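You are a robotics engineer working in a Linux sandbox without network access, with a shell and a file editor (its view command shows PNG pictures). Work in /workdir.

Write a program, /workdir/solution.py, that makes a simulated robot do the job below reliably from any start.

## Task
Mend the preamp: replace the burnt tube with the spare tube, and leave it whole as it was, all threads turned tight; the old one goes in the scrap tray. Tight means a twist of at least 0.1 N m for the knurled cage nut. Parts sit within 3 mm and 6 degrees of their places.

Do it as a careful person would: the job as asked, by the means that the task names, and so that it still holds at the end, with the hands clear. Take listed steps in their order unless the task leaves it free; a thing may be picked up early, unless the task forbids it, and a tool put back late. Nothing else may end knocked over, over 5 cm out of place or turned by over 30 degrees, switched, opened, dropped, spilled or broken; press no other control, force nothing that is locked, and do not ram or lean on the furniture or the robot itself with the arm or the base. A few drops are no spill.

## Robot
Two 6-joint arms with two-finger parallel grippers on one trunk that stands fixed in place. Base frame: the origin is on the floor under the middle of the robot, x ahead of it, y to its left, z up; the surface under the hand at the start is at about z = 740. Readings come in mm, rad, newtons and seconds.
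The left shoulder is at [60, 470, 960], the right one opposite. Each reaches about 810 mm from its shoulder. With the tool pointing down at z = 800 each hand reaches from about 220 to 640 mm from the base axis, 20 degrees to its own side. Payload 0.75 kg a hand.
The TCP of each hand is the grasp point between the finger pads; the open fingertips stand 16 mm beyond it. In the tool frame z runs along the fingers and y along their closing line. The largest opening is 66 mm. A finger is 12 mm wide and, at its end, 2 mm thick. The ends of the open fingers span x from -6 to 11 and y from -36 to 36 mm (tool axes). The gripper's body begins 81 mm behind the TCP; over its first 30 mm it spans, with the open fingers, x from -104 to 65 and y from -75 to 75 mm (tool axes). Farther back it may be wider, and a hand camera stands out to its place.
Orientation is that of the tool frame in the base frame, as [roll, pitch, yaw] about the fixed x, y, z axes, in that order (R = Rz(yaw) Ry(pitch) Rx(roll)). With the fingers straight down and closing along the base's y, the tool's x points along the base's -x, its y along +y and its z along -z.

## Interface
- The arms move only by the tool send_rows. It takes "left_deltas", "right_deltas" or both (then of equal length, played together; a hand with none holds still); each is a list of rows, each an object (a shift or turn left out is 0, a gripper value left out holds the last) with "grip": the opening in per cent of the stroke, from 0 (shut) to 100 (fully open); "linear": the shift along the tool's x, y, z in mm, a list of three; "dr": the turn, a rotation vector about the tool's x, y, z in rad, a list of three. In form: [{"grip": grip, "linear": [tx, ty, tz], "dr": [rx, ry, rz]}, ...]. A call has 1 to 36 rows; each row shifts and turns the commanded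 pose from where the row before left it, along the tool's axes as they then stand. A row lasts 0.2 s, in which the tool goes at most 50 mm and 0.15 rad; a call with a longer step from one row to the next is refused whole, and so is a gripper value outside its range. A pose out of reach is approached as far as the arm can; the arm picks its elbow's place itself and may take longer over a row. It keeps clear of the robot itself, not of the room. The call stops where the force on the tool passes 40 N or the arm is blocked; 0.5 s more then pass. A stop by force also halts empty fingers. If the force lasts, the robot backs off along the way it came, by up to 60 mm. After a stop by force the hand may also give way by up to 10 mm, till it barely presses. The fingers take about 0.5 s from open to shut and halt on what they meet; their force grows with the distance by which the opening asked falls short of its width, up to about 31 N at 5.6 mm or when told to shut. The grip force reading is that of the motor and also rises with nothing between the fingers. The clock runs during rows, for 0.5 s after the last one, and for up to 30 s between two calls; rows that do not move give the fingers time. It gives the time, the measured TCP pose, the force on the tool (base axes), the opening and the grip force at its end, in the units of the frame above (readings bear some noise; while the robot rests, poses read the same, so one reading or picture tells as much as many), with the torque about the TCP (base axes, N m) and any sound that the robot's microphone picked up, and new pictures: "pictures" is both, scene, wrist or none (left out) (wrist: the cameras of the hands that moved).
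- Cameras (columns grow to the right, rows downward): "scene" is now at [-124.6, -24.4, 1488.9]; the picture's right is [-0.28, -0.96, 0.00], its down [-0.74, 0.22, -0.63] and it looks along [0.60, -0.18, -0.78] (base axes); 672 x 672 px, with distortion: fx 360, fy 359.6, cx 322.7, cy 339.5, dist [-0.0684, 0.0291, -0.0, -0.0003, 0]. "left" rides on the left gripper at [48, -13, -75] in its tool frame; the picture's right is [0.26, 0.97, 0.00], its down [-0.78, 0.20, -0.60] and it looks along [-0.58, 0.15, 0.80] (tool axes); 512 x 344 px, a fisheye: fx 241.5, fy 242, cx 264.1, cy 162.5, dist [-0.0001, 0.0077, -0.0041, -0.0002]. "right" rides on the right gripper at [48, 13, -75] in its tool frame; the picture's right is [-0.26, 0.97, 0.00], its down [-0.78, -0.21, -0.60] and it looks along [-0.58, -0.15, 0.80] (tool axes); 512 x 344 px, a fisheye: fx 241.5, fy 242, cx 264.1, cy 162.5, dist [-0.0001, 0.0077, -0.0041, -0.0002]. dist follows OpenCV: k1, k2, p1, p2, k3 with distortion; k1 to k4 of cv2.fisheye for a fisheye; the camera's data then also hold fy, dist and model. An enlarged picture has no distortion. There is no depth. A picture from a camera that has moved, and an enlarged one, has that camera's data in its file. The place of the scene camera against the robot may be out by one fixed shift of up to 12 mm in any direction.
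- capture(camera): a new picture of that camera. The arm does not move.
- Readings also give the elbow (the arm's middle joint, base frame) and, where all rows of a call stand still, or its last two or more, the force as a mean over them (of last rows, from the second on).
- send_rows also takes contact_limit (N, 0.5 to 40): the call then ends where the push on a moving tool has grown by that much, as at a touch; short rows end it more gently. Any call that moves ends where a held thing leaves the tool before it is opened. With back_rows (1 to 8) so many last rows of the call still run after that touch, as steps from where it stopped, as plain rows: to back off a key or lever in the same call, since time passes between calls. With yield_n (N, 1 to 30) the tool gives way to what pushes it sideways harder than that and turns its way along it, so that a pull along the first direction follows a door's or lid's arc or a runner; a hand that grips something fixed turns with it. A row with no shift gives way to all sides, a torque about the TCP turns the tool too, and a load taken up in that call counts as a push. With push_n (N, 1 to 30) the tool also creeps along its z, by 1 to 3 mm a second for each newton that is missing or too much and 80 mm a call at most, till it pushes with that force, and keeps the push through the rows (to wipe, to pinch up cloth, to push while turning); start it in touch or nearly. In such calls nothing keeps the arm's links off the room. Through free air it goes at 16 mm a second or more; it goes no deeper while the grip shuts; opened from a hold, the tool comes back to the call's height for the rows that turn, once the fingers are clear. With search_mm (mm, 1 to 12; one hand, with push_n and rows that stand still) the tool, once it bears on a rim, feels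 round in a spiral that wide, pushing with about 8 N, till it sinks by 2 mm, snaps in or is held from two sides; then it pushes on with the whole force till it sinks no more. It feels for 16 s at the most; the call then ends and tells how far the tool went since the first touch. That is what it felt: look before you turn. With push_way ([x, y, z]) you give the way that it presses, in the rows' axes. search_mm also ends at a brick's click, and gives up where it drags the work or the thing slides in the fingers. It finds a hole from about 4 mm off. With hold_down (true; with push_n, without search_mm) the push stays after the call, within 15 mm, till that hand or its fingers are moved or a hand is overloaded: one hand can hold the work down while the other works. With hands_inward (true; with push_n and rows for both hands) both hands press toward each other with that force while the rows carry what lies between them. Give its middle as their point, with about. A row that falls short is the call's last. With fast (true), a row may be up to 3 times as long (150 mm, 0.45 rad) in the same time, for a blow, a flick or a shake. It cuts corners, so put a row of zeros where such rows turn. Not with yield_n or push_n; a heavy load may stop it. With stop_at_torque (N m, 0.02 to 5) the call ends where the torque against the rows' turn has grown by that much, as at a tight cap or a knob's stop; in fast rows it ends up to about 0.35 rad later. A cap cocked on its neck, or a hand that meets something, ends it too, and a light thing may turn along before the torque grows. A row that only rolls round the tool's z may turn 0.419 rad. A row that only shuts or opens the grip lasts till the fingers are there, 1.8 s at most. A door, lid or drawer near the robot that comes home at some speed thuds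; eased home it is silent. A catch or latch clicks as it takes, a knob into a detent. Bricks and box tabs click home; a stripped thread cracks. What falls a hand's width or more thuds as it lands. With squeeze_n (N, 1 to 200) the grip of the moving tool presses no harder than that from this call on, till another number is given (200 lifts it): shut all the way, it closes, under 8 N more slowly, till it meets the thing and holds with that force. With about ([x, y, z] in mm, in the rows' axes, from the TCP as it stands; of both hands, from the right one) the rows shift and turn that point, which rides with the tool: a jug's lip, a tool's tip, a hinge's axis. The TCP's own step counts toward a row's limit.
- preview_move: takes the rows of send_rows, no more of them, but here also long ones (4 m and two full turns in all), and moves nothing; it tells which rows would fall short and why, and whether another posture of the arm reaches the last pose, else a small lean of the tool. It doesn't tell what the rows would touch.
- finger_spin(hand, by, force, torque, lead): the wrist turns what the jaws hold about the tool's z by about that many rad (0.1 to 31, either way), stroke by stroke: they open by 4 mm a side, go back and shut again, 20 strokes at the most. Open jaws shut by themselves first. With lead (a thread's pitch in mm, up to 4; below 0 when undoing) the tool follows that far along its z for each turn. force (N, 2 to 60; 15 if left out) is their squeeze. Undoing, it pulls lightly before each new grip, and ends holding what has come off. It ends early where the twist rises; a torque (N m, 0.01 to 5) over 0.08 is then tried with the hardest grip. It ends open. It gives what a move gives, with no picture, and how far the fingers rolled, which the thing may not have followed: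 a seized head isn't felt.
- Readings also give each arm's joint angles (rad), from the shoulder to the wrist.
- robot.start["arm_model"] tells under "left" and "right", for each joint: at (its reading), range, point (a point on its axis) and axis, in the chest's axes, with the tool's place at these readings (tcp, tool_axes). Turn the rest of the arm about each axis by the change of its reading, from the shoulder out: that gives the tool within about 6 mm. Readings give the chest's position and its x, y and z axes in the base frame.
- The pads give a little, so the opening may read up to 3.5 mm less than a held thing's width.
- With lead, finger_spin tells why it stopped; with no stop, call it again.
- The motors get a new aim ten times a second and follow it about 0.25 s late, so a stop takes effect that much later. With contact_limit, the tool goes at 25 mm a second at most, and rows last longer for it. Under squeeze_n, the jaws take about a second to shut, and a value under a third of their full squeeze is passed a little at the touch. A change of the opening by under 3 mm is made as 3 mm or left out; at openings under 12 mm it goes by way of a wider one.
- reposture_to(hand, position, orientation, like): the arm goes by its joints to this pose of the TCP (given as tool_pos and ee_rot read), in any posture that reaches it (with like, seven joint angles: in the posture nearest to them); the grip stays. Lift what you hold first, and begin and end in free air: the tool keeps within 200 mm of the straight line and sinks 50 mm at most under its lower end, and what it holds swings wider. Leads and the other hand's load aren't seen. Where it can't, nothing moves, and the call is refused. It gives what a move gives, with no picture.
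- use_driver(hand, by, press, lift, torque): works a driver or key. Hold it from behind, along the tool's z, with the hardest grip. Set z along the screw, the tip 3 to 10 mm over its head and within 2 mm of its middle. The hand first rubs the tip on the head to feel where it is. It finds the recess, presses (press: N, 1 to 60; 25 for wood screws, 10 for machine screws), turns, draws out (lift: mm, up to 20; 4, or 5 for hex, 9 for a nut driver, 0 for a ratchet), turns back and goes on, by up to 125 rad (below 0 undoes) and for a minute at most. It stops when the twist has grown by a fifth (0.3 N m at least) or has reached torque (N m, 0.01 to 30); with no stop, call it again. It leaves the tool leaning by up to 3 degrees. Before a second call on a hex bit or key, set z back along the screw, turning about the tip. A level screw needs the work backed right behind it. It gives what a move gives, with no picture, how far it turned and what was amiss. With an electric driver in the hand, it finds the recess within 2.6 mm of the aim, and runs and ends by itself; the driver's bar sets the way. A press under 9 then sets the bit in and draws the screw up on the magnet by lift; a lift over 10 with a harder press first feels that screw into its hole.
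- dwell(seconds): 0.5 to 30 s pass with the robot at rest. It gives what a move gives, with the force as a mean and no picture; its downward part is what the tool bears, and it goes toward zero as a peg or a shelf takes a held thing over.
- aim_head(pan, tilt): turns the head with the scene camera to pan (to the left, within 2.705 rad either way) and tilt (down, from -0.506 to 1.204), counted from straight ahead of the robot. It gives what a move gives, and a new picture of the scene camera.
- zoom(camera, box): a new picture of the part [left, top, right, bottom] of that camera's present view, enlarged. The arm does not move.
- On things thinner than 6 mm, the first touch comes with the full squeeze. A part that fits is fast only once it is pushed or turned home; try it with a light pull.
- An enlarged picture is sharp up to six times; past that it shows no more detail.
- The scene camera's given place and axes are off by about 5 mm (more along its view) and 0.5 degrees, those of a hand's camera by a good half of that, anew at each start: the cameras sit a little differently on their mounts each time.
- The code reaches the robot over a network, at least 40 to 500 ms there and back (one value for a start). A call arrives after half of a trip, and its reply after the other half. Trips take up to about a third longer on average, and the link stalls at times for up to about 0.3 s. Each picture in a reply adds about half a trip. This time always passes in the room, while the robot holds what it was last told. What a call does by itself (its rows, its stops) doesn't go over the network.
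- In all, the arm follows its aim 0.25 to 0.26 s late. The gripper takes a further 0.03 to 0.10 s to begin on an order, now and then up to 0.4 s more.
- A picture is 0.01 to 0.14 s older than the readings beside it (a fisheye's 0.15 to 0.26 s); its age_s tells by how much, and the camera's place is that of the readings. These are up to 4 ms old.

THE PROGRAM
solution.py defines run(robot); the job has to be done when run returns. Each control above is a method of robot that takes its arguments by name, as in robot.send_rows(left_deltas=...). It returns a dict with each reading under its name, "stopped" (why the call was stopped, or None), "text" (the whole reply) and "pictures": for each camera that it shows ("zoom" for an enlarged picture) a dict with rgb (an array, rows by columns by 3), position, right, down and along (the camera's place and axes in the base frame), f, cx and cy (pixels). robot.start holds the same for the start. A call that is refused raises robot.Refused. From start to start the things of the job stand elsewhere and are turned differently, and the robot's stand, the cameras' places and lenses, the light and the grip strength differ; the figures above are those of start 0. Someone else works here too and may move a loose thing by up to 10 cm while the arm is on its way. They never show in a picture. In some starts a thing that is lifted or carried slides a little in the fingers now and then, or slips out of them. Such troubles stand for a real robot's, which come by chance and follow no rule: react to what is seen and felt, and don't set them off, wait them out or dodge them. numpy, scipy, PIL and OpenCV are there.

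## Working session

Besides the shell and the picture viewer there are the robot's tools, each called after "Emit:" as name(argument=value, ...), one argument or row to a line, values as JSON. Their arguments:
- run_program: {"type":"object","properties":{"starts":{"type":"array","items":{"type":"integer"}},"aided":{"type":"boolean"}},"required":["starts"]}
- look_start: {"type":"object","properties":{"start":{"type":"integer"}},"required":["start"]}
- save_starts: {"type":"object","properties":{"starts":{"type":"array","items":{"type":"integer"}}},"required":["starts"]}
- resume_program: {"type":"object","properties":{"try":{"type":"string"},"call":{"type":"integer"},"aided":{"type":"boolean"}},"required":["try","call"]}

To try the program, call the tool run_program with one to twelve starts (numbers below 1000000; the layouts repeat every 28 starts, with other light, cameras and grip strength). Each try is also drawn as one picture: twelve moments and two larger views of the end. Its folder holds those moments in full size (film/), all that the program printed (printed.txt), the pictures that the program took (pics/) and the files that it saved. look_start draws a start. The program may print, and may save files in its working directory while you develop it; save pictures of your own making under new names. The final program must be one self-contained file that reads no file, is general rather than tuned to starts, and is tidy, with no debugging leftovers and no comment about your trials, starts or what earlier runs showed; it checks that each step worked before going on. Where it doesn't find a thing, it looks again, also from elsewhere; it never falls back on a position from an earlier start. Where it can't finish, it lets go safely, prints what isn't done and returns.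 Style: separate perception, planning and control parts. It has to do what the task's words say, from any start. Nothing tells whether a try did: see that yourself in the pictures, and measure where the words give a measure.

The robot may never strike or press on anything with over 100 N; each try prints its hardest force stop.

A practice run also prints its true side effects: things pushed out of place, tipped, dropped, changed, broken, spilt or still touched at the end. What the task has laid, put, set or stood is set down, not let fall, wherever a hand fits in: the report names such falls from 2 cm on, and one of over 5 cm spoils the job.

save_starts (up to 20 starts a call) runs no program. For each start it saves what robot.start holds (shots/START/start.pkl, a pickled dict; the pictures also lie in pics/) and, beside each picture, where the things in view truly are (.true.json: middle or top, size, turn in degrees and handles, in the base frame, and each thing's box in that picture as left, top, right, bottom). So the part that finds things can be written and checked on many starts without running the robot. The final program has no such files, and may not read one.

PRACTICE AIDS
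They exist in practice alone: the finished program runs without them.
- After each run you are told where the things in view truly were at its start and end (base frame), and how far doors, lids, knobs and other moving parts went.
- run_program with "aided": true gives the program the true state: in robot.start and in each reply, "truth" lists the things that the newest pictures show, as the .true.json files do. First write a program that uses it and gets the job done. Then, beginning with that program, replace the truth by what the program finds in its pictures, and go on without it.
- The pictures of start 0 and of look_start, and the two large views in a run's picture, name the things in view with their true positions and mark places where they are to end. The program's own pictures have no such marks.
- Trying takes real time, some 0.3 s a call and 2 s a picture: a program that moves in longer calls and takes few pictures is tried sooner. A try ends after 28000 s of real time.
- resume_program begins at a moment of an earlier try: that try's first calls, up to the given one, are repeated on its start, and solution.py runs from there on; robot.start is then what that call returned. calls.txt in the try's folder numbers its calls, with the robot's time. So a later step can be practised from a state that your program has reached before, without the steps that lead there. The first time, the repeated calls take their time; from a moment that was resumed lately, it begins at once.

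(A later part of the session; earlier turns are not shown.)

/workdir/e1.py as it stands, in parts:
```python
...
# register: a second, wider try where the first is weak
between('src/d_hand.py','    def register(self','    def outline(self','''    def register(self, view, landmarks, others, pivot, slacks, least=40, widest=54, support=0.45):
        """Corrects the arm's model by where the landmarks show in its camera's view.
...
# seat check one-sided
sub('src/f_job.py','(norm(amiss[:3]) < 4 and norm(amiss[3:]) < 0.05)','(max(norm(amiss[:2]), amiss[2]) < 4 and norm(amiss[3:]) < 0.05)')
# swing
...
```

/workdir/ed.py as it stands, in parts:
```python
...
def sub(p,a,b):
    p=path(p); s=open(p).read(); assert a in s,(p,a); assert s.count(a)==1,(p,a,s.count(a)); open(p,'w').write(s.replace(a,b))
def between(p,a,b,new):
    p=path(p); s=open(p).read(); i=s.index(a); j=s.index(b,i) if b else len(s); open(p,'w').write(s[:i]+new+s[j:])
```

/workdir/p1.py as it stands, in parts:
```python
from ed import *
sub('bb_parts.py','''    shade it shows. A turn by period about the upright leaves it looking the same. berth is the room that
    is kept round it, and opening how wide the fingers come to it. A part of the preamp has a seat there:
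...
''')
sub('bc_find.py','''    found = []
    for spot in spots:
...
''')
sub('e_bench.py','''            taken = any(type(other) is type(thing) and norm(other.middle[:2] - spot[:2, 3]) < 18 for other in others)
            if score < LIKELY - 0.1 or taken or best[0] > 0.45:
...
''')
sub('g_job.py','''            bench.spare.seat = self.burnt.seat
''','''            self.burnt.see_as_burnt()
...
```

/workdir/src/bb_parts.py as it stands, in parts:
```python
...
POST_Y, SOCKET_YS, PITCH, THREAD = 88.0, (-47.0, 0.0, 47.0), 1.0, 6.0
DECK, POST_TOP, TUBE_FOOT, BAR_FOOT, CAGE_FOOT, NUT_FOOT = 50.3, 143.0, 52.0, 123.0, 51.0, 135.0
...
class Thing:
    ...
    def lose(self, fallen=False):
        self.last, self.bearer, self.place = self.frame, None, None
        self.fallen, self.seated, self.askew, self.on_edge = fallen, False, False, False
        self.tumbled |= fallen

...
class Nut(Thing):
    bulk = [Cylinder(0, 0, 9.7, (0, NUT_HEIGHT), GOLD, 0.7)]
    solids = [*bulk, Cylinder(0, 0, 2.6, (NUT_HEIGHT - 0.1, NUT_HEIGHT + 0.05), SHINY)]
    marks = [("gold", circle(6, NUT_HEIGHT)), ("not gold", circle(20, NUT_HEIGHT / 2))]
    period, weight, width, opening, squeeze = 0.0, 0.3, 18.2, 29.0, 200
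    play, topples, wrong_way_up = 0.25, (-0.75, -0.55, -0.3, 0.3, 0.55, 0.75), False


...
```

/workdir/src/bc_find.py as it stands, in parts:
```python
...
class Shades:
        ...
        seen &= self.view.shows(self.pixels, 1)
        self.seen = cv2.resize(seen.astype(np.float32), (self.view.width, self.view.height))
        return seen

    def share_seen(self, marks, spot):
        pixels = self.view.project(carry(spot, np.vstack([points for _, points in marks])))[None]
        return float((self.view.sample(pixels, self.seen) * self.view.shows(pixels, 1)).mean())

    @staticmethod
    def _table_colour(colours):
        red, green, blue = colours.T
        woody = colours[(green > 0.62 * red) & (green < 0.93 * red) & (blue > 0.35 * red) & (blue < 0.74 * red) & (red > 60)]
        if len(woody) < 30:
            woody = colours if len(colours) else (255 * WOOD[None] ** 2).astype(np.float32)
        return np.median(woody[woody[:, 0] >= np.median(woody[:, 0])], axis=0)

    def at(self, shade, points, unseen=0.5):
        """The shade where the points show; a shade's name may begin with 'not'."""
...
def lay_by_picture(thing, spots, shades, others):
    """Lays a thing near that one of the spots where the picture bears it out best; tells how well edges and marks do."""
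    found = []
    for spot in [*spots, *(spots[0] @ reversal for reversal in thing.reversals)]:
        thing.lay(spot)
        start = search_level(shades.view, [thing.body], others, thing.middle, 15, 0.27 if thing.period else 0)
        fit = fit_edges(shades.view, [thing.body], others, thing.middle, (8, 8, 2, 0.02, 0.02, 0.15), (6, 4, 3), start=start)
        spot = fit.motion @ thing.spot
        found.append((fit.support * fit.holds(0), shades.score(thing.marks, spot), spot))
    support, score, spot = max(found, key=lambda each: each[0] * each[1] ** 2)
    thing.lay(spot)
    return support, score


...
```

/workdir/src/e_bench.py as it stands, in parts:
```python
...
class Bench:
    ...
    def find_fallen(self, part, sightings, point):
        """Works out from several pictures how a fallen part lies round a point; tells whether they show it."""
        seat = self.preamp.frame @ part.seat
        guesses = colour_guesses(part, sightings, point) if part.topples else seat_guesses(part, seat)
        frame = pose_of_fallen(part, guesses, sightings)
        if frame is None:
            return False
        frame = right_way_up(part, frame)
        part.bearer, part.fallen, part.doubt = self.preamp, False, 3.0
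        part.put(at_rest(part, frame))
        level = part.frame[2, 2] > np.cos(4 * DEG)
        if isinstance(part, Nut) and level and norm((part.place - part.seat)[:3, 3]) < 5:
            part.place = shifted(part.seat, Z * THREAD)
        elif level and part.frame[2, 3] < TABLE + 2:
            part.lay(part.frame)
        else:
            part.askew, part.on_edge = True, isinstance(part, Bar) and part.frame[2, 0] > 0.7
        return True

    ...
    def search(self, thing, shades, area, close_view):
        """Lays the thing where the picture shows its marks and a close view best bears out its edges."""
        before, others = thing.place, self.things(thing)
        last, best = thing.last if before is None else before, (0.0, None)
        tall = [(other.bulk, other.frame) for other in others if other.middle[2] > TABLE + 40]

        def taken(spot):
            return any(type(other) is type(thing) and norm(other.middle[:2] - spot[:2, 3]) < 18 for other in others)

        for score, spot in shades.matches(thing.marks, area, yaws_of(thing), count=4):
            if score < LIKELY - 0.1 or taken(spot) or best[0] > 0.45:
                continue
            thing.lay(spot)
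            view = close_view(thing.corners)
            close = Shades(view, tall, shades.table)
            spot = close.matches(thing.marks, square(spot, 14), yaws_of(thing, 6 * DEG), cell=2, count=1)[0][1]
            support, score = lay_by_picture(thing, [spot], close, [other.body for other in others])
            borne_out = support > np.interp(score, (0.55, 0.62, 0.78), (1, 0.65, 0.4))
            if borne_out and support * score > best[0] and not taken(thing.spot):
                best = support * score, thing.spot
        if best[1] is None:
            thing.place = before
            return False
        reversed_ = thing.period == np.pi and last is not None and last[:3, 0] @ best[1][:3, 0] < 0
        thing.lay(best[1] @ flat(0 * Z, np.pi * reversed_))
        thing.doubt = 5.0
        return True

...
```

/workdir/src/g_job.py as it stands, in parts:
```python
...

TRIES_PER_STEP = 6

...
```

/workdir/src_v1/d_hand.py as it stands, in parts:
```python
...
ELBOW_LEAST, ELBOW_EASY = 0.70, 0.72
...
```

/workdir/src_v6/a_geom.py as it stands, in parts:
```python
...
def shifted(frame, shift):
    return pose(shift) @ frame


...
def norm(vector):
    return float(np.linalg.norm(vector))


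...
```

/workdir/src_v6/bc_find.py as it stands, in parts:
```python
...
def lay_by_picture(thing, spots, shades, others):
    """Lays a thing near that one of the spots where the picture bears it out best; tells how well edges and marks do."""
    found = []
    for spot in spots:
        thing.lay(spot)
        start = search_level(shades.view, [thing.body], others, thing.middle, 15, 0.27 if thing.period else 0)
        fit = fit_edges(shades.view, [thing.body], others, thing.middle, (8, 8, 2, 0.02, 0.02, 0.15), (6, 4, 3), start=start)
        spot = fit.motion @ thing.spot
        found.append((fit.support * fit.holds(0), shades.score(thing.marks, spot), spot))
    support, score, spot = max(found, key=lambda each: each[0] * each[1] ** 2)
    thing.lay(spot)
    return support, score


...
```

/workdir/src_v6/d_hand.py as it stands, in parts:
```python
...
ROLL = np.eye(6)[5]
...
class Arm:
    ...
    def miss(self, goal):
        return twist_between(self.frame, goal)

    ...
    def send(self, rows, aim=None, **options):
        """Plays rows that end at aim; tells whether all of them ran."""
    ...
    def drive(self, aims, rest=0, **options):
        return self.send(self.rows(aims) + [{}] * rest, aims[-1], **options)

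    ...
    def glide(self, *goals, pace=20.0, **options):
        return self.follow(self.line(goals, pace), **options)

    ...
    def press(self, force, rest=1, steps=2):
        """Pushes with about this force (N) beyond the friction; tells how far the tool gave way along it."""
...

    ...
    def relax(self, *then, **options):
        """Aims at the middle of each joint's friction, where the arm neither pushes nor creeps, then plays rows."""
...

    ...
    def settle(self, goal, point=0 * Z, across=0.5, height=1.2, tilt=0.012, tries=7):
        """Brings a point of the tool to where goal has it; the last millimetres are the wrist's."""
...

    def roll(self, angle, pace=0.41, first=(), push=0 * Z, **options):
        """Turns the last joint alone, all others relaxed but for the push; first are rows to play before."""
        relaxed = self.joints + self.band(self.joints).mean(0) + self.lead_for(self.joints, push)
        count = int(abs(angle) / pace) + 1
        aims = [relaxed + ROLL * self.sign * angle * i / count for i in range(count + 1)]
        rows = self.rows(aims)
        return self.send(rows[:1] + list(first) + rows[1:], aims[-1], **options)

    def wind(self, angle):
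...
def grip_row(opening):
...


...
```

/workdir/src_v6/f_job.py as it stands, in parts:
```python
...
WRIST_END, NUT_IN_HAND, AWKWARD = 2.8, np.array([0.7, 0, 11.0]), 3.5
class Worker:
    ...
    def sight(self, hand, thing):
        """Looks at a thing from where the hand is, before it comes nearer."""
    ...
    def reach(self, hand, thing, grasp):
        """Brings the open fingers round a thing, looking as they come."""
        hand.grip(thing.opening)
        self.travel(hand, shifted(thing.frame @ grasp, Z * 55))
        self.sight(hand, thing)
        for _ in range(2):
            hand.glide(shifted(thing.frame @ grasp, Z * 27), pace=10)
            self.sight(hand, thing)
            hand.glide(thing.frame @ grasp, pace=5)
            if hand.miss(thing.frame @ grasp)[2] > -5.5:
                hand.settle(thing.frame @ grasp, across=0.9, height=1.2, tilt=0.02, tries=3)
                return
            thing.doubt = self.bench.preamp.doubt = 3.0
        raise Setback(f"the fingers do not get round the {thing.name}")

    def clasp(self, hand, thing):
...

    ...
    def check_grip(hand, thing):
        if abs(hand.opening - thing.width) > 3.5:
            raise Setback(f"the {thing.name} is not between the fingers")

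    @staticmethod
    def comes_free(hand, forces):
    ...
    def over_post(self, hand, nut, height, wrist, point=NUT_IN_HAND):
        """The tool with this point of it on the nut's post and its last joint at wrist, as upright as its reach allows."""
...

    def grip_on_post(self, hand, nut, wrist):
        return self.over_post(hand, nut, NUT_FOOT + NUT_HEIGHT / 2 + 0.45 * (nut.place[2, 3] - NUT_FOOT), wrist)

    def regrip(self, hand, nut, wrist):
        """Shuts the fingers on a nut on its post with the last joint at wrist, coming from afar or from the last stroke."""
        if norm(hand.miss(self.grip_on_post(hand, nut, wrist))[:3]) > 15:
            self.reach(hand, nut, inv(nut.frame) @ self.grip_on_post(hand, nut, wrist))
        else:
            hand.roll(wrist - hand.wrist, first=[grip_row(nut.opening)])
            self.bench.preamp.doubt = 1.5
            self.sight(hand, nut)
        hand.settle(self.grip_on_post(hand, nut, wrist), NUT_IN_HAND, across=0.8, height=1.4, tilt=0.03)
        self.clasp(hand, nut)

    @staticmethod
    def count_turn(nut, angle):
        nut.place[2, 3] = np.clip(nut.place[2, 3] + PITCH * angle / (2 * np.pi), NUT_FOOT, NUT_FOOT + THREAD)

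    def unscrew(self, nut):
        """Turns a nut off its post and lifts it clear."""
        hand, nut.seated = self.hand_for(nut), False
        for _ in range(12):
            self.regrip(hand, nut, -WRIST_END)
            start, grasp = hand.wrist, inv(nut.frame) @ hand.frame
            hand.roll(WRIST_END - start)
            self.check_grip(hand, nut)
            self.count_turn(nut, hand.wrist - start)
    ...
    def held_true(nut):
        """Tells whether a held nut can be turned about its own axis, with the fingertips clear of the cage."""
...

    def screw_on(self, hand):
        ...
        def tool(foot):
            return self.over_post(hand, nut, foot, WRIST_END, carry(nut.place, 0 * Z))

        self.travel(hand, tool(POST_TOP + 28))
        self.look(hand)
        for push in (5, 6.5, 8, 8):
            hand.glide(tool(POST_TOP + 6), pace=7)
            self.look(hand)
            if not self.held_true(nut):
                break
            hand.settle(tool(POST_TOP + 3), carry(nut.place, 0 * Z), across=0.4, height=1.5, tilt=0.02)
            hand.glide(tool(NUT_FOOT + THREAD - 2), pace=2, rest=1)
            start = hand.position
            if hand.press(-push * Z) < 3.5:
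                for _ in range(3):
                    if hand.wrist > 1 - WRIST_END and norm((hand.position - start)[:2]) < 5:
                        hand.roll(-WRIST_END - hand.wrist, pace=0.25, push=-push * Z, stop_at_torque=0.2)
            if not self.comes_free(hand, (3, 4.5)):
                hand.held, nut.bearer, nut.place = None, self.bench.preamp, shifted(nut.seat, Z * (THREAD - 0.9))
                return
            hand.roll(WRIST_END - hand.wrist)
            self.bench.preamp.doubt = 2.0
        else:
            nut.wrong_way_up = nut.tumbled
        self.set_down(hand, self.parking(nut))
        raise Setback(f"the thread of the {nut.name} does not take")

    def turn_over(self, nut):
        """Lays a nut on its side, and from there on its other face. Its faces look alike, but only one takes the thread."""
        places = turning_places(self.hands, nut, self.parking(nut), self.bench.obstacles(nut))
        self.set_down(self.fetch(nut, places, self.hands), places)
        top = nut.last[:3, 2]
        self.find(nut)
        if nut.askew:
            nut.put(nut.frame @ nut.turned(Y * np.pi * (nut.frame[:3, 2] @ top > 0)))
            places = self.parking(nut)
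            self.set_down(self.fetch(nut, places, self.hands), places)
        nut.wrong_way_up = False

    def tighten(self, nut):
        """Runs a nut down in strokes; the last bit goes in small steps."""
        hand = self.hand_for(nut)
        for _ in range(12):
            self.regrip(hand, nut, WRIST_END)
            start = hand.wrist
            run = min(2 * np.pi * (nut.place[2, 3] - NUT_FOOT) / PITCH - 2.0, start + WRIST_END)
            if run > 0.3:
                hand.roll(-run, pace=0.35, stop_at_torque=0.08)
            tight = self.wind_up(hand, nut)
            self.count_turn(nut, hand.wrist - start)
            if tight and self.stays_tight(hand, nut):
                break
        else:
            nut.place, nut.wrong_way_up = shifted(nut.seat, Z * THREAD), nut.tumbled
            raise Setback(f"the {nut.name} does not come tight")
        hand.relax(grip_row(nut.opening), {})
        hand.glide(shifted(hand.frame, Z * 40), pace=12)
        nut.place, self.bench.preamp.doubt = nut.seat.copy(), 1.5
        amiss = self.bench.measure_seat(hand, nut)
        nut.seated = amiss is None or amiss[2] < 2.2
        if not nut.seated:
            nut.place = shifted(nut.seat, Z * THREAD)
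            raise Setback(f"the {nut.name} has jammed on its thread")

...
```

```bash
cd /workdir; cat > p2.py <<'E'
from ed import *
sub('bc_find.py','''    for spot in [*spots, *(spots[0] @ reversal for reversal in thing.reversals)]:
''','''    for spot in spots:
''')
sub('e_bench.py','''            support, score = lay_by_picture(thing, [spot], close, [other.body for other in others])
''','''            spots = [spot, *(spot @ reversal for reversal in thing.reversals)]
            support, score = lay_by_picture(thing, spots, close, [other.body for other in others])
''')
sub('e_bench.py','''        part.bearer, part.fallen, part.doubt = self.preamp, False, 3.0
''','''        part.bearer, part.doubt = self.preamp, 3.0
        part.fallen = part.askew = part.on_edge = False
''')
sub('f_job.py','''        if abs(hand.opening - thing.width) > 3.5:
''','''        if abs(hand.opening - thing.width) > 3.5:
            if thing.askew or thing.bearer is None:
                thing.lose(fallen=thing.askew)
''')
sub('f_job.py','''        self.sight(hand, thing)
        for _ in range(2):
''','''        self.sight(hand, thing)
        self.close_in(hand, thing, grasp)

    def close_in(self, hand, thing, grasp):
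        for _ in range(2):
''')
between('f_job.py','    def grip_on_post','    @staticmethod\n    def count_turn','''    def grip_on_post(self, hand, nut, wrist):
        """The tool round a nut on its post, with the fingertips clear of the cage however it leans."""
        lean = norm(self.over_post(hand, nut, NUT_FOOT, wrist)[:2, 2])
        return self.over_post(hand, nut, NUT_FOOT + max(6 + 0.45 * (nut.place[2, 3] - NUT_FOOT), 5.6 + 14 * lean), wrist)

    def regrip(self, hand, nut, wrist):
        """Shuts the fingers on a nut on its post with the last joint at wrist, coming from afar or from the last stroke.

        A stretched arm sways as its wrist turns back, so it does that above the nut.
        """
        grip = self.grip_on_post(hand, nut, wrist)
        if norm(hand.miss(grip)[:3]) > 15:
            self.reach(hand, nut, inv(nut.frame) @ grip)
        else:
            hand.relax(grip_row(nut.opening))
            self.bench.preamp.doubt = 1.5
            if hand.joints[2] > ELBOW_EASY and hand.roll(wrist - hand.wrist, stop_at_torque=0.15):
                self.sight(hand, nut)
            else:
                hand.glide(shifted(hand.frame, Z * 27), pace=8)
                hand.roll(wrist - hand.wrist)
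                self.close_in(hand, nut, inv(nut.frame) @ grip)
        hand.settle(self.grip_on_post(hand, nut, wrist), NUT_IN_HAND, across=0.8, height=1.4, tilt=0.03)
        self.clasp(hand, nut)

''')
sub('d_hand.py','''    def roll(self, angle, pace=0.41, first=(), push=0 * Z, **options):
        """Turns the last joint alone, all others relaxed but for the push; first are rows to play before."""''','''    def roll(self, angle, pace=0.41, push=0 * Z, **options):
        """Turns the last joint alone, all others relaxed but for the push."""''')
sub('d_hand.py','''        aims = [relaxed + ROLL * self.sign * angle * i / count for i in range(count + 1)]
        rows = self.rows(aims)
        return self.send(rows[:1] + list(first) + rows[1:], aims[-1], **options)
''','''        return self.drive([relaxed + ROLL * self.sign * angle * i / count for i in range(count + 1)], **options)
''')
sub('bb_parts.py','''    play, topples, wrong_way_up = 0.25, (-0.75, -0.55, -0.3, 0.3, 0.55, 0.75), False
''','''    play, topples, misses = 0.25, (-0.75, -0.55, -0.3, 0.3, 0.55, 0.75), 0

    @property
    def wrong_way_up(self):
        """Its faces look alike, but only one takes the thread."""
        return self.tumbled and self.misses >= 3
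''')
sub('f_job.py','''            if not self.held_true(nut):
                break
''','''            if nut.wrong_way_up or not self.held_true(nut):
                break
''')
sub('f_job.py','''            self.bench.preamp.doubt = 2.0
        else:
            nut.wrong_way_up = nut.tumbled
''','''            self.bench.preamp.doubt = 2.0
''')
sub('f_job.py','''            if hand.press(-push * Z) < 3.5:
''','''            if hand.press(-push * Z) < 3.5:
                nut.misses += 1
''')
sub('f_job.py','''                hand.held, nut.bearer, nut.place = None, self.bench.preamp, shifted(nut.seat, Z * (THREAD - 0.9))
''','''                hand.held, nut.bearer, nut.place = None, self.bench.preamp, shifted(nut.seat, Z * (THREAD - 0.9))
                nut.misses = 0
''')
sub('f_job.py','''other face. Its faces look alike, but only one takes the thread."""''','''other face."""''')
sub('f_job.py','nut.wrong_way_up = False','nut.misses = 0')
sub('f_job.py','nut.place, nut.wrong_way_up = shifted(nut.seat, Z * THREAD), nut.tumbled','nut.place, nut.misses = shifted(nut.seat, Z * THREAD), 3')
sub('g_job.py','TRIES_PER_STEP = 6','TRIES_PER_STEP = 9')
E
python p2.py; grep -n "first=" src/*.py; python -c "import dev"; cat ed.py; cat t40.py t41.py; cat c.sh l.sh
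```

```text
import os
def path(p): return '/workdir/'+p if os.path.exists('/workdir/'+p) else '/workdir/src/'+p
def sub(p,a,b):
    p=path(p); s=open(p).read(); assert a in s,(p,a); assert s.count(a)==1,(p,a,s.count(a)); open(p,'w').write(s.replace(a,b))
def between(p,a,b,new):
    p=path(p); s=open(p).read(); i=s.index(a); j=s.index(b,i) if b else len(s); open(p,'w').write(s[:i]+new+s[j:])
from dev import *
import sys
def load(run,n):
    cls,g,S,f=pickle.load(open(f'/workdir/runs/{run}/fallen{n:03}.pkl','rb'))
    for v,o in S: v.tones=cv2.GaussianBlur(np.sqrt(v.rgb.astype(np.float32)/255),(0,0),0.7)
    return cls,g,S,f
if __name__=='__main__':
    ims=[]
    for n in sys.argv[2:]:
        cls,g,S,f=load(sys.argv[1],int(n))
        for v,o in S[:3]:
            im=overlay(v,[(cls.solids,f if f is not None else g[0])],o,scale=1)
            ims.append(cv2.resize(im,(520,int(520*im.shape[0]/im.shape[1]))))
    H=max(i.shape[0] for i in ims); ims=[np.pad(i,((0,H-i.shape[0]),(0,0),(0,0))) for i in ims]
    save(np.vstack([np.hstack(ims[i:i+3]) for i in range(0,len(ims),3)]))
from t40 import *
ims=[]
for n in sys.argv[2:]:
    cls,g,S,f=load(sys.argv[1],int(n)); f=f if f is not None else g[0]
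    for v,o in S[:4]:
        c=v.project(carry(f,Z*6)); r=int(v.focal[0]*45/norm(f[:3,3]-v.eye))+4; sc=150/r
        im=overlay(v,[(cls.solids,f)],o,scale=sc) if 0 else cv2.resize(v.rgb,None,fx=sc,fy=sc,interpolation=cv2.INTER_CUBIC)
        for u in v.project(visible_edges(v,[(cls.solids,f)],o)[0]): cv2.circle(im,tuple(np.round((u+.5)*sc-.5).astype(int)),1,(0,255,0),-1)
        im=np.pad(im,((400,400),(400,400),(0,0))); x,y=np.clip((c*sc).astype(int)+400,150,[im.shape[1]-150,im.shape[0]-150])
        ims.append(label(im[y-150:y+150,x-150:x+150].copy(),n))
    while len(ims)%4: ims.append(np.zeros((300,300,3),np.uint8))
save(grid(ims,4))
#!/bin/bash
# c.sh RUN [drop-regex] [width]
grep -vE "CHECKPOINT|${2:-zzzz}" runs/$1*/log.txt | sed 's/; the commanded pose is now the measured one//; s/ (the readings are from after the stop)//; s/  */ /g' | cut -c1-${3:-170}
#!/bin/bash
# l.sh RUN from to [pattern to drop]
f=$(ls runs/$1*/log.txt 2>/dev/null || ls runs/$1*/printed.txt)
awk -v a=$2 -v b=$3 '{ if (match($0,/#[0-9]+/)) n=substr($0,RSTART+1,RLENGTH-1)+0; if (n>=a && n<=b) print }' $f | grep -vE "CHECKPOINT|${4:-zzzz}" | sed 's/; the commanded pose is now the measured one//; s/ (the readings are from after the stop)//; s/  */ /g' | cut -c1-${W:-200}
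```

```bash
cd /workdir; cat t24.py; ls runs/038_*/drop_* | wc -l; grep -H "find_fallen\b.*\(True\|False\)" runs/044_*/log.txt | sed 's/runs.044_//; s/.log.txt//; s/  */ /g' | cut -c1-190
```

```text
from dev import *
def sample(s,tag):
    w,part,views,truth,off=pickle.load(open(f'/workdir/runs/038_start{s}/drop_{tag}.pkl','rb'))
    for _,v,_ in views: v.tones=cv2.GaussianBlur(np.sqrt(v.rgb.astype(np.float32)/255),(0,0),0.7)
    P=w.bench.preamp.frame
    ts=[dict(t,at=np.array(t['centre'])+off) for t in truth]
    if isinstance(part,Nut):
        ts=[t for t in ts if (carry(inv(P),t['at'])[1]>0)==(tag=='nut1')]
    return w,part,views,ts[0]
def crop(v,p,mm=40,S=200):
    u=v.project(p); h=mm*v.focal[0]/norm(p-v.eye)
    M=np.array([[2*h/S,0,u[0]-h],[0,2*h/S,u[1]-h]])
    return cv2.warpAffine(v.rgb,M,(S,S),flags=cv2.WARP_INVERSE_MAP|cv2.INTER_CUBIC)
if __name__=='__main__':
    ims=[]
    for a in sys.argv[2:]:
        s,tag=a.split(':'); w,part,views,t=sample(s,tag)
        row=[label(crop(v,t['at'],float(sys.argv[1])),f'{a} {k} {t["tilt"]}') for k,v,_ in views[1:]]
        ims+=row+[row[0]*0]*(5-len(row))
    save(grid(ims,5))
42
start68: #202 t315 find_fallen left nut False askew False edge False 
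start68: #206 t321 find_fallen left nut True askew True edge False [46. 79. 68.] [left nut: est-true [-1.9 1.8 11.5] tilt 18.5/0 yaw 92.4/47.0 true [505.0, 237.0, 796.0]]
start68: #207 t321 find_fallen left nut True askew True edge False [46. 78. 56.] [left nut: est-true [-1.3 1.5 0.3] tilt 0.0/0 yaw 45.6/47.0 true [505.0, 237.0, 796.0]]
start68: #263 t401 find_fallen clamp bar True askew True edge True [29. -1. 63.] [clamp bar: est-true [ 0.9 -0.5 2.2] tilt 48.2/144 yaw -0.2/-90.0 true [485.0, 160.0, 801.0]]
start69: #121 t182 find_fallen right nut True askew True edge False [ 12. -91. 145.] [right nut: est-true [-0.1 -0. -0.5] tilt 90.0/90 yaw -100.3/80.0 true [464.0, 20.0, 885.0]]
start69: #122 t182 find_fallen right nut True askew True edge False [ 12. -91. 145.] [right nut: est-true [-0.1 -0. -0.3] tilt 90.0/90 yaw 79.8/80.0 true [464.0, 20.0, 885.0]]
start69: #301 t464 find_fallen tube True askew True edge False [-0. 14. 94.] [tube: est-true [ 0.8 -0.2 0.8] tilt 23.7/24 yaw 104.8/-91.0 true [454.0, 125.0, 833.0]]
start69: #968 t1407 find_fallen right nut True askew True edge False [-19. 320. 10.] [right nut: est-true [ 2.2 0.2 -0.3] tilt 90.0/90 yaw -0.5/180.0 true [439.0, 430.0, 750.0]]
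start69: #969 t1407 find_fallen right nut True askew True edge False [-19. 321. 10.] [right nut: est-true [ 2.8 0.7 -0.3] tilt 90.0/90 yaw -179.7/180.0 true [439.0, 430.0, 750.0]]
start84: #134 t222 find_fallen right nut True askew True edge False [ 27. -69. 145.] [right nut: est-true [3.5 1.6 4.3] tilt 34.4/180 yaw -135.1/-91.0 true [380.0, -111.0, 881.0]]
start84: #135 t222 find_fallen right nut True askew True edge False [ 25. -71. 141.] [right nut: est-true [1.6 0.3 0. ] tilt 0.0/180 yaw -177.9/-91.0 true [380.0, -111.0, 881.0]]
start84: #258 t443 find_fallen cage True askew True edge False [ 2. -2. 106.] [cage: est-true [ 0.7 0.3 -0.8] tilt 3.2/3 yaw 1.1/-89.0 true [357.0, -42.0, 847.0]]
start84: #717 t1234 find_fallen right nut True askew False edge False [ 19. -311. 6.] [right nut: est-true [ 2.5 -1. -4. ] tilt 0.0/90 yaw -179.3/-150.0 true [374.0, -350.0, 750.0]]
start84: #718 t1234 find_fallen right nut True askew True edge False [ 20. -311. 10.] [right nut: est-true [ 3.2 -0.6 -0.3] tilt 90.0/90 yaw -150.3/-150.0 true [374.0, -350.0, 750.0]]
start86: #133 t222 find_fallen right nut True askew True edge False [ 11. -79. 145.] [right nut: est-true [ 1.7 0.3 -0.4] tilt 90.0/90 yaw -45.3/-46.0 true [467.0, -20.0, 885.0]]
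start86: #134 t222 find_fallen right nut True askew True edge False [ 11. -79. 145.] [right nut: est-true [ 1.7 0.2 -0.3] tilt 90.0/90 yaw 134.8/-46.0 true [467.0, -20.0, 885.0]]
start86: #169 t284 find_fallen right nut True askew True edge False [-148. -136. 10.] 
start86: #170 t284 find_fallen right nut True askew True edge False [-147. -133. 6.] 
start86: #319 t556 find_fallen right nut True askew True edge False [-146. -137. 10.] [right nut: est-true [ 0.6 -2.4 3.7] tilt 90.0/180 yaw 167.8/128.0 true [310.0, -73.0, 746.0]]
start86: #320 t556 find_fallen right nut True askew True edge False [-147. -134. 6.] [right nut: est-true [-0.3 -0.1 0. ] tilt 0.0/180 yaw -0.5/128.0 true [310.0, -73.0, 746.0]]
start86: #448 t759 find_fallen clamp bar True askew True edge True [-87. 481. 59.] 
start86: #471 t790 find_fallen clamp bar False askew False edge False 
start86: #475 t797 find_fallen clamp bar True askew True edge False [-103. 460. 78.] 
start86: #498 t831 find_fallen clamp bar True askew True edge False [-94. 459. 40.] 
start86: #521 t869 find_fallen clamp bar True askew True edge True [-87. 479. 58.] 
start86: #544 t900 find_fallen clamp bar True askew True edge True [-90. 473. 55.] 
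start86: #567 t931 find_fallen clamp bar True askew True edge True [-99. 460. 62.] 
start86: #590 t962 find_fallen clamp bar True askew False edge False [-85. 455. 4.] 
start86: #1139 t1858 find_fallen right nut True askew True edge False [-91. 283. 10.] [right nut: est-true [-2.5 -2.6 -0.3] tilt 90.0/90 yaw 150.4/-30.0 true [369.0, 346.0, 750.0]]
start86: #1140 t1858 find_fallen right nut True askew True edge False [-90. 284. 10.] [right nut: est-true [-2.2 -2.1 -0.3] tilt 90.0/90 yaw 143.2/-30.0 true [369.0, 346.0, 750.0]]
start87: #117 t198 find_fallen right nut True askew True edge False [ 9. -70. 146.] [right nut: est-true [ 1.6 -0.7 1. ] tilt 74.1/90 yaw -134.1/-45.0 true [464.0, -10.0, 885.0]]
start87: #118 t198 find_fallen right nut True askew True edge False [ 8. -70. 144.] [right nut: est-true [ 1.1 -0.7 -0.5] tilt 90.0/90 yaw -47.4/-45.0 true [464.0, -10.0, 885.0]]
start87: #153 t264 find_fallen right nut True askew False edge False [ 99. -217. 6.] 
start87: #154 t264 find_fallen right nut False askew False edge False [ 99. -217. 6.] 
start87: #613 t1002 find_fallen right nut True askew True edge False [ 102. -216. 10.] [right nut: est-true [-3.5 1. 3.7] tilt 90.0/180 yaw 77.2/143.0 true [561.0, -157.0, 746.0]]
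start87: #614 t1002 find_fallen right nut True askew True edge False [ 101. -216. 6.] [right nut: est-true [-4.6 1.2 0. ] tilt 0.0/180 yaw -0.4/143.0 true [561.0, -157.0, 746.0]]
start87: #758 t1214 find_fallen right nut False askew False edge False 
start87: #762 t1222 find_fallen right nut False askew False edge False 
start87: #766 t1228 find_fallen right nut False askew False edge False 
start87: #778 t1249 find_fallen right nut False askew False edge False 
start87: #782 t1259 find_fallen right nut True askew False edge False [-135. -100. 6.] [right nut: est-true [ 1.6 -0.3 0. ] tilt 0.0/180 yaw 170.8/-91.0 true [319.0, -40.0, 746.0]]
start87: #783 t1259 find_fallen right nut False askew False edge False [-135. -100. 6.] [right nut: est-true [ 1.6 -0.3 0. ] tilt 0.0/180 yaw 170.8/-91.0 true [319.0, -40.0, 746.0]]
start87: #1050 t1723 find_fallen right nut True askew False edge False [-47. 371. 6.] [right nut: est-true [ 0.8 -0.6 -4. ] tilt 0.0/90 yaw -0.5/0.0 true [411.0, 432.0, 750.0]]
start87: #1051 t1723 find_fallen right nut False askew False edge False [-47. 371. 6.] [right nut: est-true [ 0.8 -0.6 -4. ] tilt 0.0/90 yaw -0.5/0.0 true [411.0, 432.0, 750.0]]
start88: #195 t309 find_fallen cage True askew True edge False [ 2. -1. 106.] [cage: est-true [-0.1 -0.1 -0.7] tilt 3.1/3 yaw 1.2/-89.0 true [408.0, 59.0, 847.0]]
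start89: #255 t384 find_fallen tube False askew False edge False 
start89: #259 t390 find_fallen tube False askew False edge False 
start89: #264 t404 find_fallen tube False askew False edge False 
start91: #111 t180 find_fallen right nut True askew True edge False [ 8. -59. 141.] [right nut: est-true [1.4 0. 0. ] tilt 0.0/180 yaw 137.9/-28.0 true [413.0, -50.0, 881.0]]
start91: #112 t180 find_fallen right nut True askew True edge False [ 8. -59. 141.] [right nut: est-true [1.4 0. 0. ] tilt 0.0/180 yaw 137.9/-28.0 true [413.0, -50.0, 881.0]]
start91: #279 t466 find_fallen tube False askew False edge False 
start91: #283 t472 find_fallen tube False askew False edge False 
start91: #288 t487 find_fallen tube False askew False edge False 
start92: #156 t255 find_fallen right nut False askew False edge False 
start92: #160 t262 find_fallen right nut False askew False edge False 
start92: #165 t275 find_fallen right nut False askew False edge False 
start92: #177 t293 find_fallen right nut True askew False edge False [ 24. -241. 6.] [right nut: est-true [1.9 0.9 0. ] tilt 0.0/0 yaw -173.4/-122.0 true [470.0, -131.0, 746.0]]
start92: #178 t293 find_fallen right nut True askew False edge False [ 24. -242. 6.] [right nut: est-true [2.7 0.7 0. ] tilt 0.0/0 yaw -174.2/-122.0 true [470.0, -131.0, 746.0]]
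start92: #264 t446 find_fallen left nut True askew True edge False [ 21. 81. 146.] [left nut: est-true [0.6 0.8 1.2] tilt 68.1/90 yaw 173.6/74.0 true [476.0, 191.0, 885.0]]
start92: #265 t446 find_fallen left nut True askew True edge False [ 20. 81. 145.] [left nut: est-true [-0.2 0.6 -0.3] tilt 90.0/90 yaw -105.8/74.0 true [476.0, 191.0, 885.0]]
start92: #639 t1107 find_fallen left nut True askew True edge False [-78. 371. 10.] [left nut: est-true [-1.5 -1.2 -0.3] tilt 90.0/90 yaw 179.2/180.0 true [388.0, 486.0, 750.0]]
start92: #640 t1107 find_fallen left nut True askew True edge False [-78. 372. 10.] [left nut: est-true [-1.1 -0.7 -0.3] tilt 90.0/90 yaw 179.4/180.0 true [388.0, 486.0, 750.0]]
```

```bash
cd /workdir; grep -l "find_fallen" t*.py; cat t31.py 2>/dev/null | head -50; grep -n "clamp bar" runs/044_start86/log.txt | grep true | cut -c1-200 | tail -5; W=150 ./l.sh 044_start86 425 475 "fit#|glide|settle"
```

```text
from t24 import *
ims=[]
for a,mm in (('58:bar',110),('66:bar',110),('60:bar',110),('59:tube',70),('56:cage',130)):
    s,tag=a.split(':'); w,part,views,t=sample(s,tag)
    row=[label(crop(v,t['at'],mm,250),f'{a} {k} {t["tilt"]}') for k,v,_ in views[1:]]
    ims+=row+[row[0]*0]*(5-len(row))
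save(grid(ims,5))
 #427 t732 clasp open 22.8 sq 32.5 
 #430 t735 measure_hold True open 22.8 
INJECTED clamp bar 40
Setback while trying to fit the clamp bar: the clamp bar has been dropped on purpose.
===== recover
 #435 t744 go left [ 250. 550. 1080.] miss [ 0.5 0.9 -0.8] [-0. 0.1 0. ] q [-0.38 -0.49 1.97 -0.05 1.7 -0.43]
 #439 t746 find_preamp True [468.89 61.67 740. ] yaw 0.06 offset [11.34 1.54 0. ] fix [ 2.3 -3.3 12.2] [ 0.2 0.2 -0. ]
===== find_fallen clamp bar
 #442 t751 go left [ 373. 534. 1019.] miss [1.3 0.6 0.6] [ 0.2 -0.3 -0.2] q [-0.18 -0.12 1.84 -0.05 1.46 -0.23]
 #446 t758 go left [ 288. 592. 1010.] miss [-1.2 -0.7 -1.7] [-0.7 0.1 0.4] q [-0.71 -0.13 1.94 0.26 1.66 0.77]
 #448 pose_of_fallen ['0.96/75', '0.65/107', '0.63/114']
 #448 t759 find_fallen clamp bar True askew True edge True [-87. 481. 59.] 
 #450 t759 search cage True 
===== remove clamp bar
 #452 t759 search cage True 
 #452 t759 plan_carry clamp bar l 7.8: [391. 545. 814.] lean 36 az 19 camup e1.6 r-0.0 -> [501. 355. 765.] lean 43 az 90 camup e1.7 r0.9
 #454 t769 go left [391. 545. 869.] miss [1.4 1.5 0.4] [ 0.6 -0.2 -0.2] q [-0.23 0.52 1.61 0.01 1.67 0.78]
 #457 t771 fit_loose 0.04/33 [-0.7 0.5 0.1] [-0.4 -0.2 -1. ]
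 #457 t771 fit_loose 0.08/80 [-2.1 1.1 0.4] [-0.3 -0.9 1.2]
 #457 t771 locate_askew False 
Setback while trying to take the clamp bar off: the clamp bar is not where it was.
===== recover
 #458 t775 go left [ 250. 550. 1080.] miss [-1.4 0.5 0.1] [-0.3 0.2 -0.1] q [-0.37 -0.49 1.97 -0.05 1.7 -0.43]
 #462 t777 find_preamp True [468.87 61.66 740. ] yaw 0.05 offset [11.34 1.54 0. ] fix [ 2.5 -3.5 12.3] [ 0.3 0.2 -0. ]
===== find_fallen clamp bar
 #465 t783 go left [ 377. 554. 1019.] miss [ 1. 1.2 -0.1] [ 0.3 0. -0.1] q [-0.24 -0.09 1.81 -0.04 1.46 -0.29]
 #469 t789 go left [ 292. 612. 1010.] miss [-1.4 -1.2 1.1] [-0.1 -0.1 0.2] q [-0.75 -0.07 1.89 0.26 1.68 0.74]
 #471 pose_of_fallen None
 #471 t790 find_fallen clamp bar False askew False edge False 
 #473 t796 go left [ 385. 661. 1010.] miss [0.3 0.4 1.3] [-0. -0.3 0. ] q [-0.74 0.05 1.74 0.4 1.4 1.47]
 #475 pose_of_fallen ['0.59/114', '0.26/87', '0.69/93', '0.18/123']
 #475 t797 find_fallen clamp bar True askew True edge False [-103. 460. 78.] 
```

```bash
cd /workdir; python t40.py 044_start86 448 475; grep -n "colour_guesses" t*.py | head; cat t35.py | head -60
```

```text
t32.py:13:    g=colour_guesses(part,S,seat[:3,3]) if isinstance(part,(Nut,Bar)) else seat_guesses(part,seat)
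from t23 import *
d='runs/035_start37'
L=open(d+'/log.txt').read().split('\n'); i=L.index('===== fasten left nut'); tag=L[i+1].split()[1]
w=ck(d[5:]+f'/ck_{tag}.pkl'); b=w.bench; th=b.nuts[1]; th.wrong_way_up=True; obs=b.obstacles(th)
print(b.preamp.frame[:3,3])
for xy in ((317,189),(300,60),(450,330),(300,-200),(520,-200)):
  for yaw in range(0,360,90):
    th.bearer=None; th.place=flat((*xy,TABLE+3.7),yaw*DEG)@th.turned(Y*np.pi/2); th.hand_to(b.preamp); th.askew=True
    places=w.parking(th)
    p=plan_carry(w.hands,th,places,obs); print(xy,yaw,sp(p,th), None if p is None else np.degrees(np.arccos(min(1,p.goal[2,2]))).round())
    if p is None:
        st=likenesses(th,th.frame)
        for h in w.hands:
            print('     ',h.side,[(round(st.best(h,g,29,obs)[0],1),round(places.best(h,g,29,obs)[0],1)) for g,c in grasps_of(th,False)[9::2]])
```

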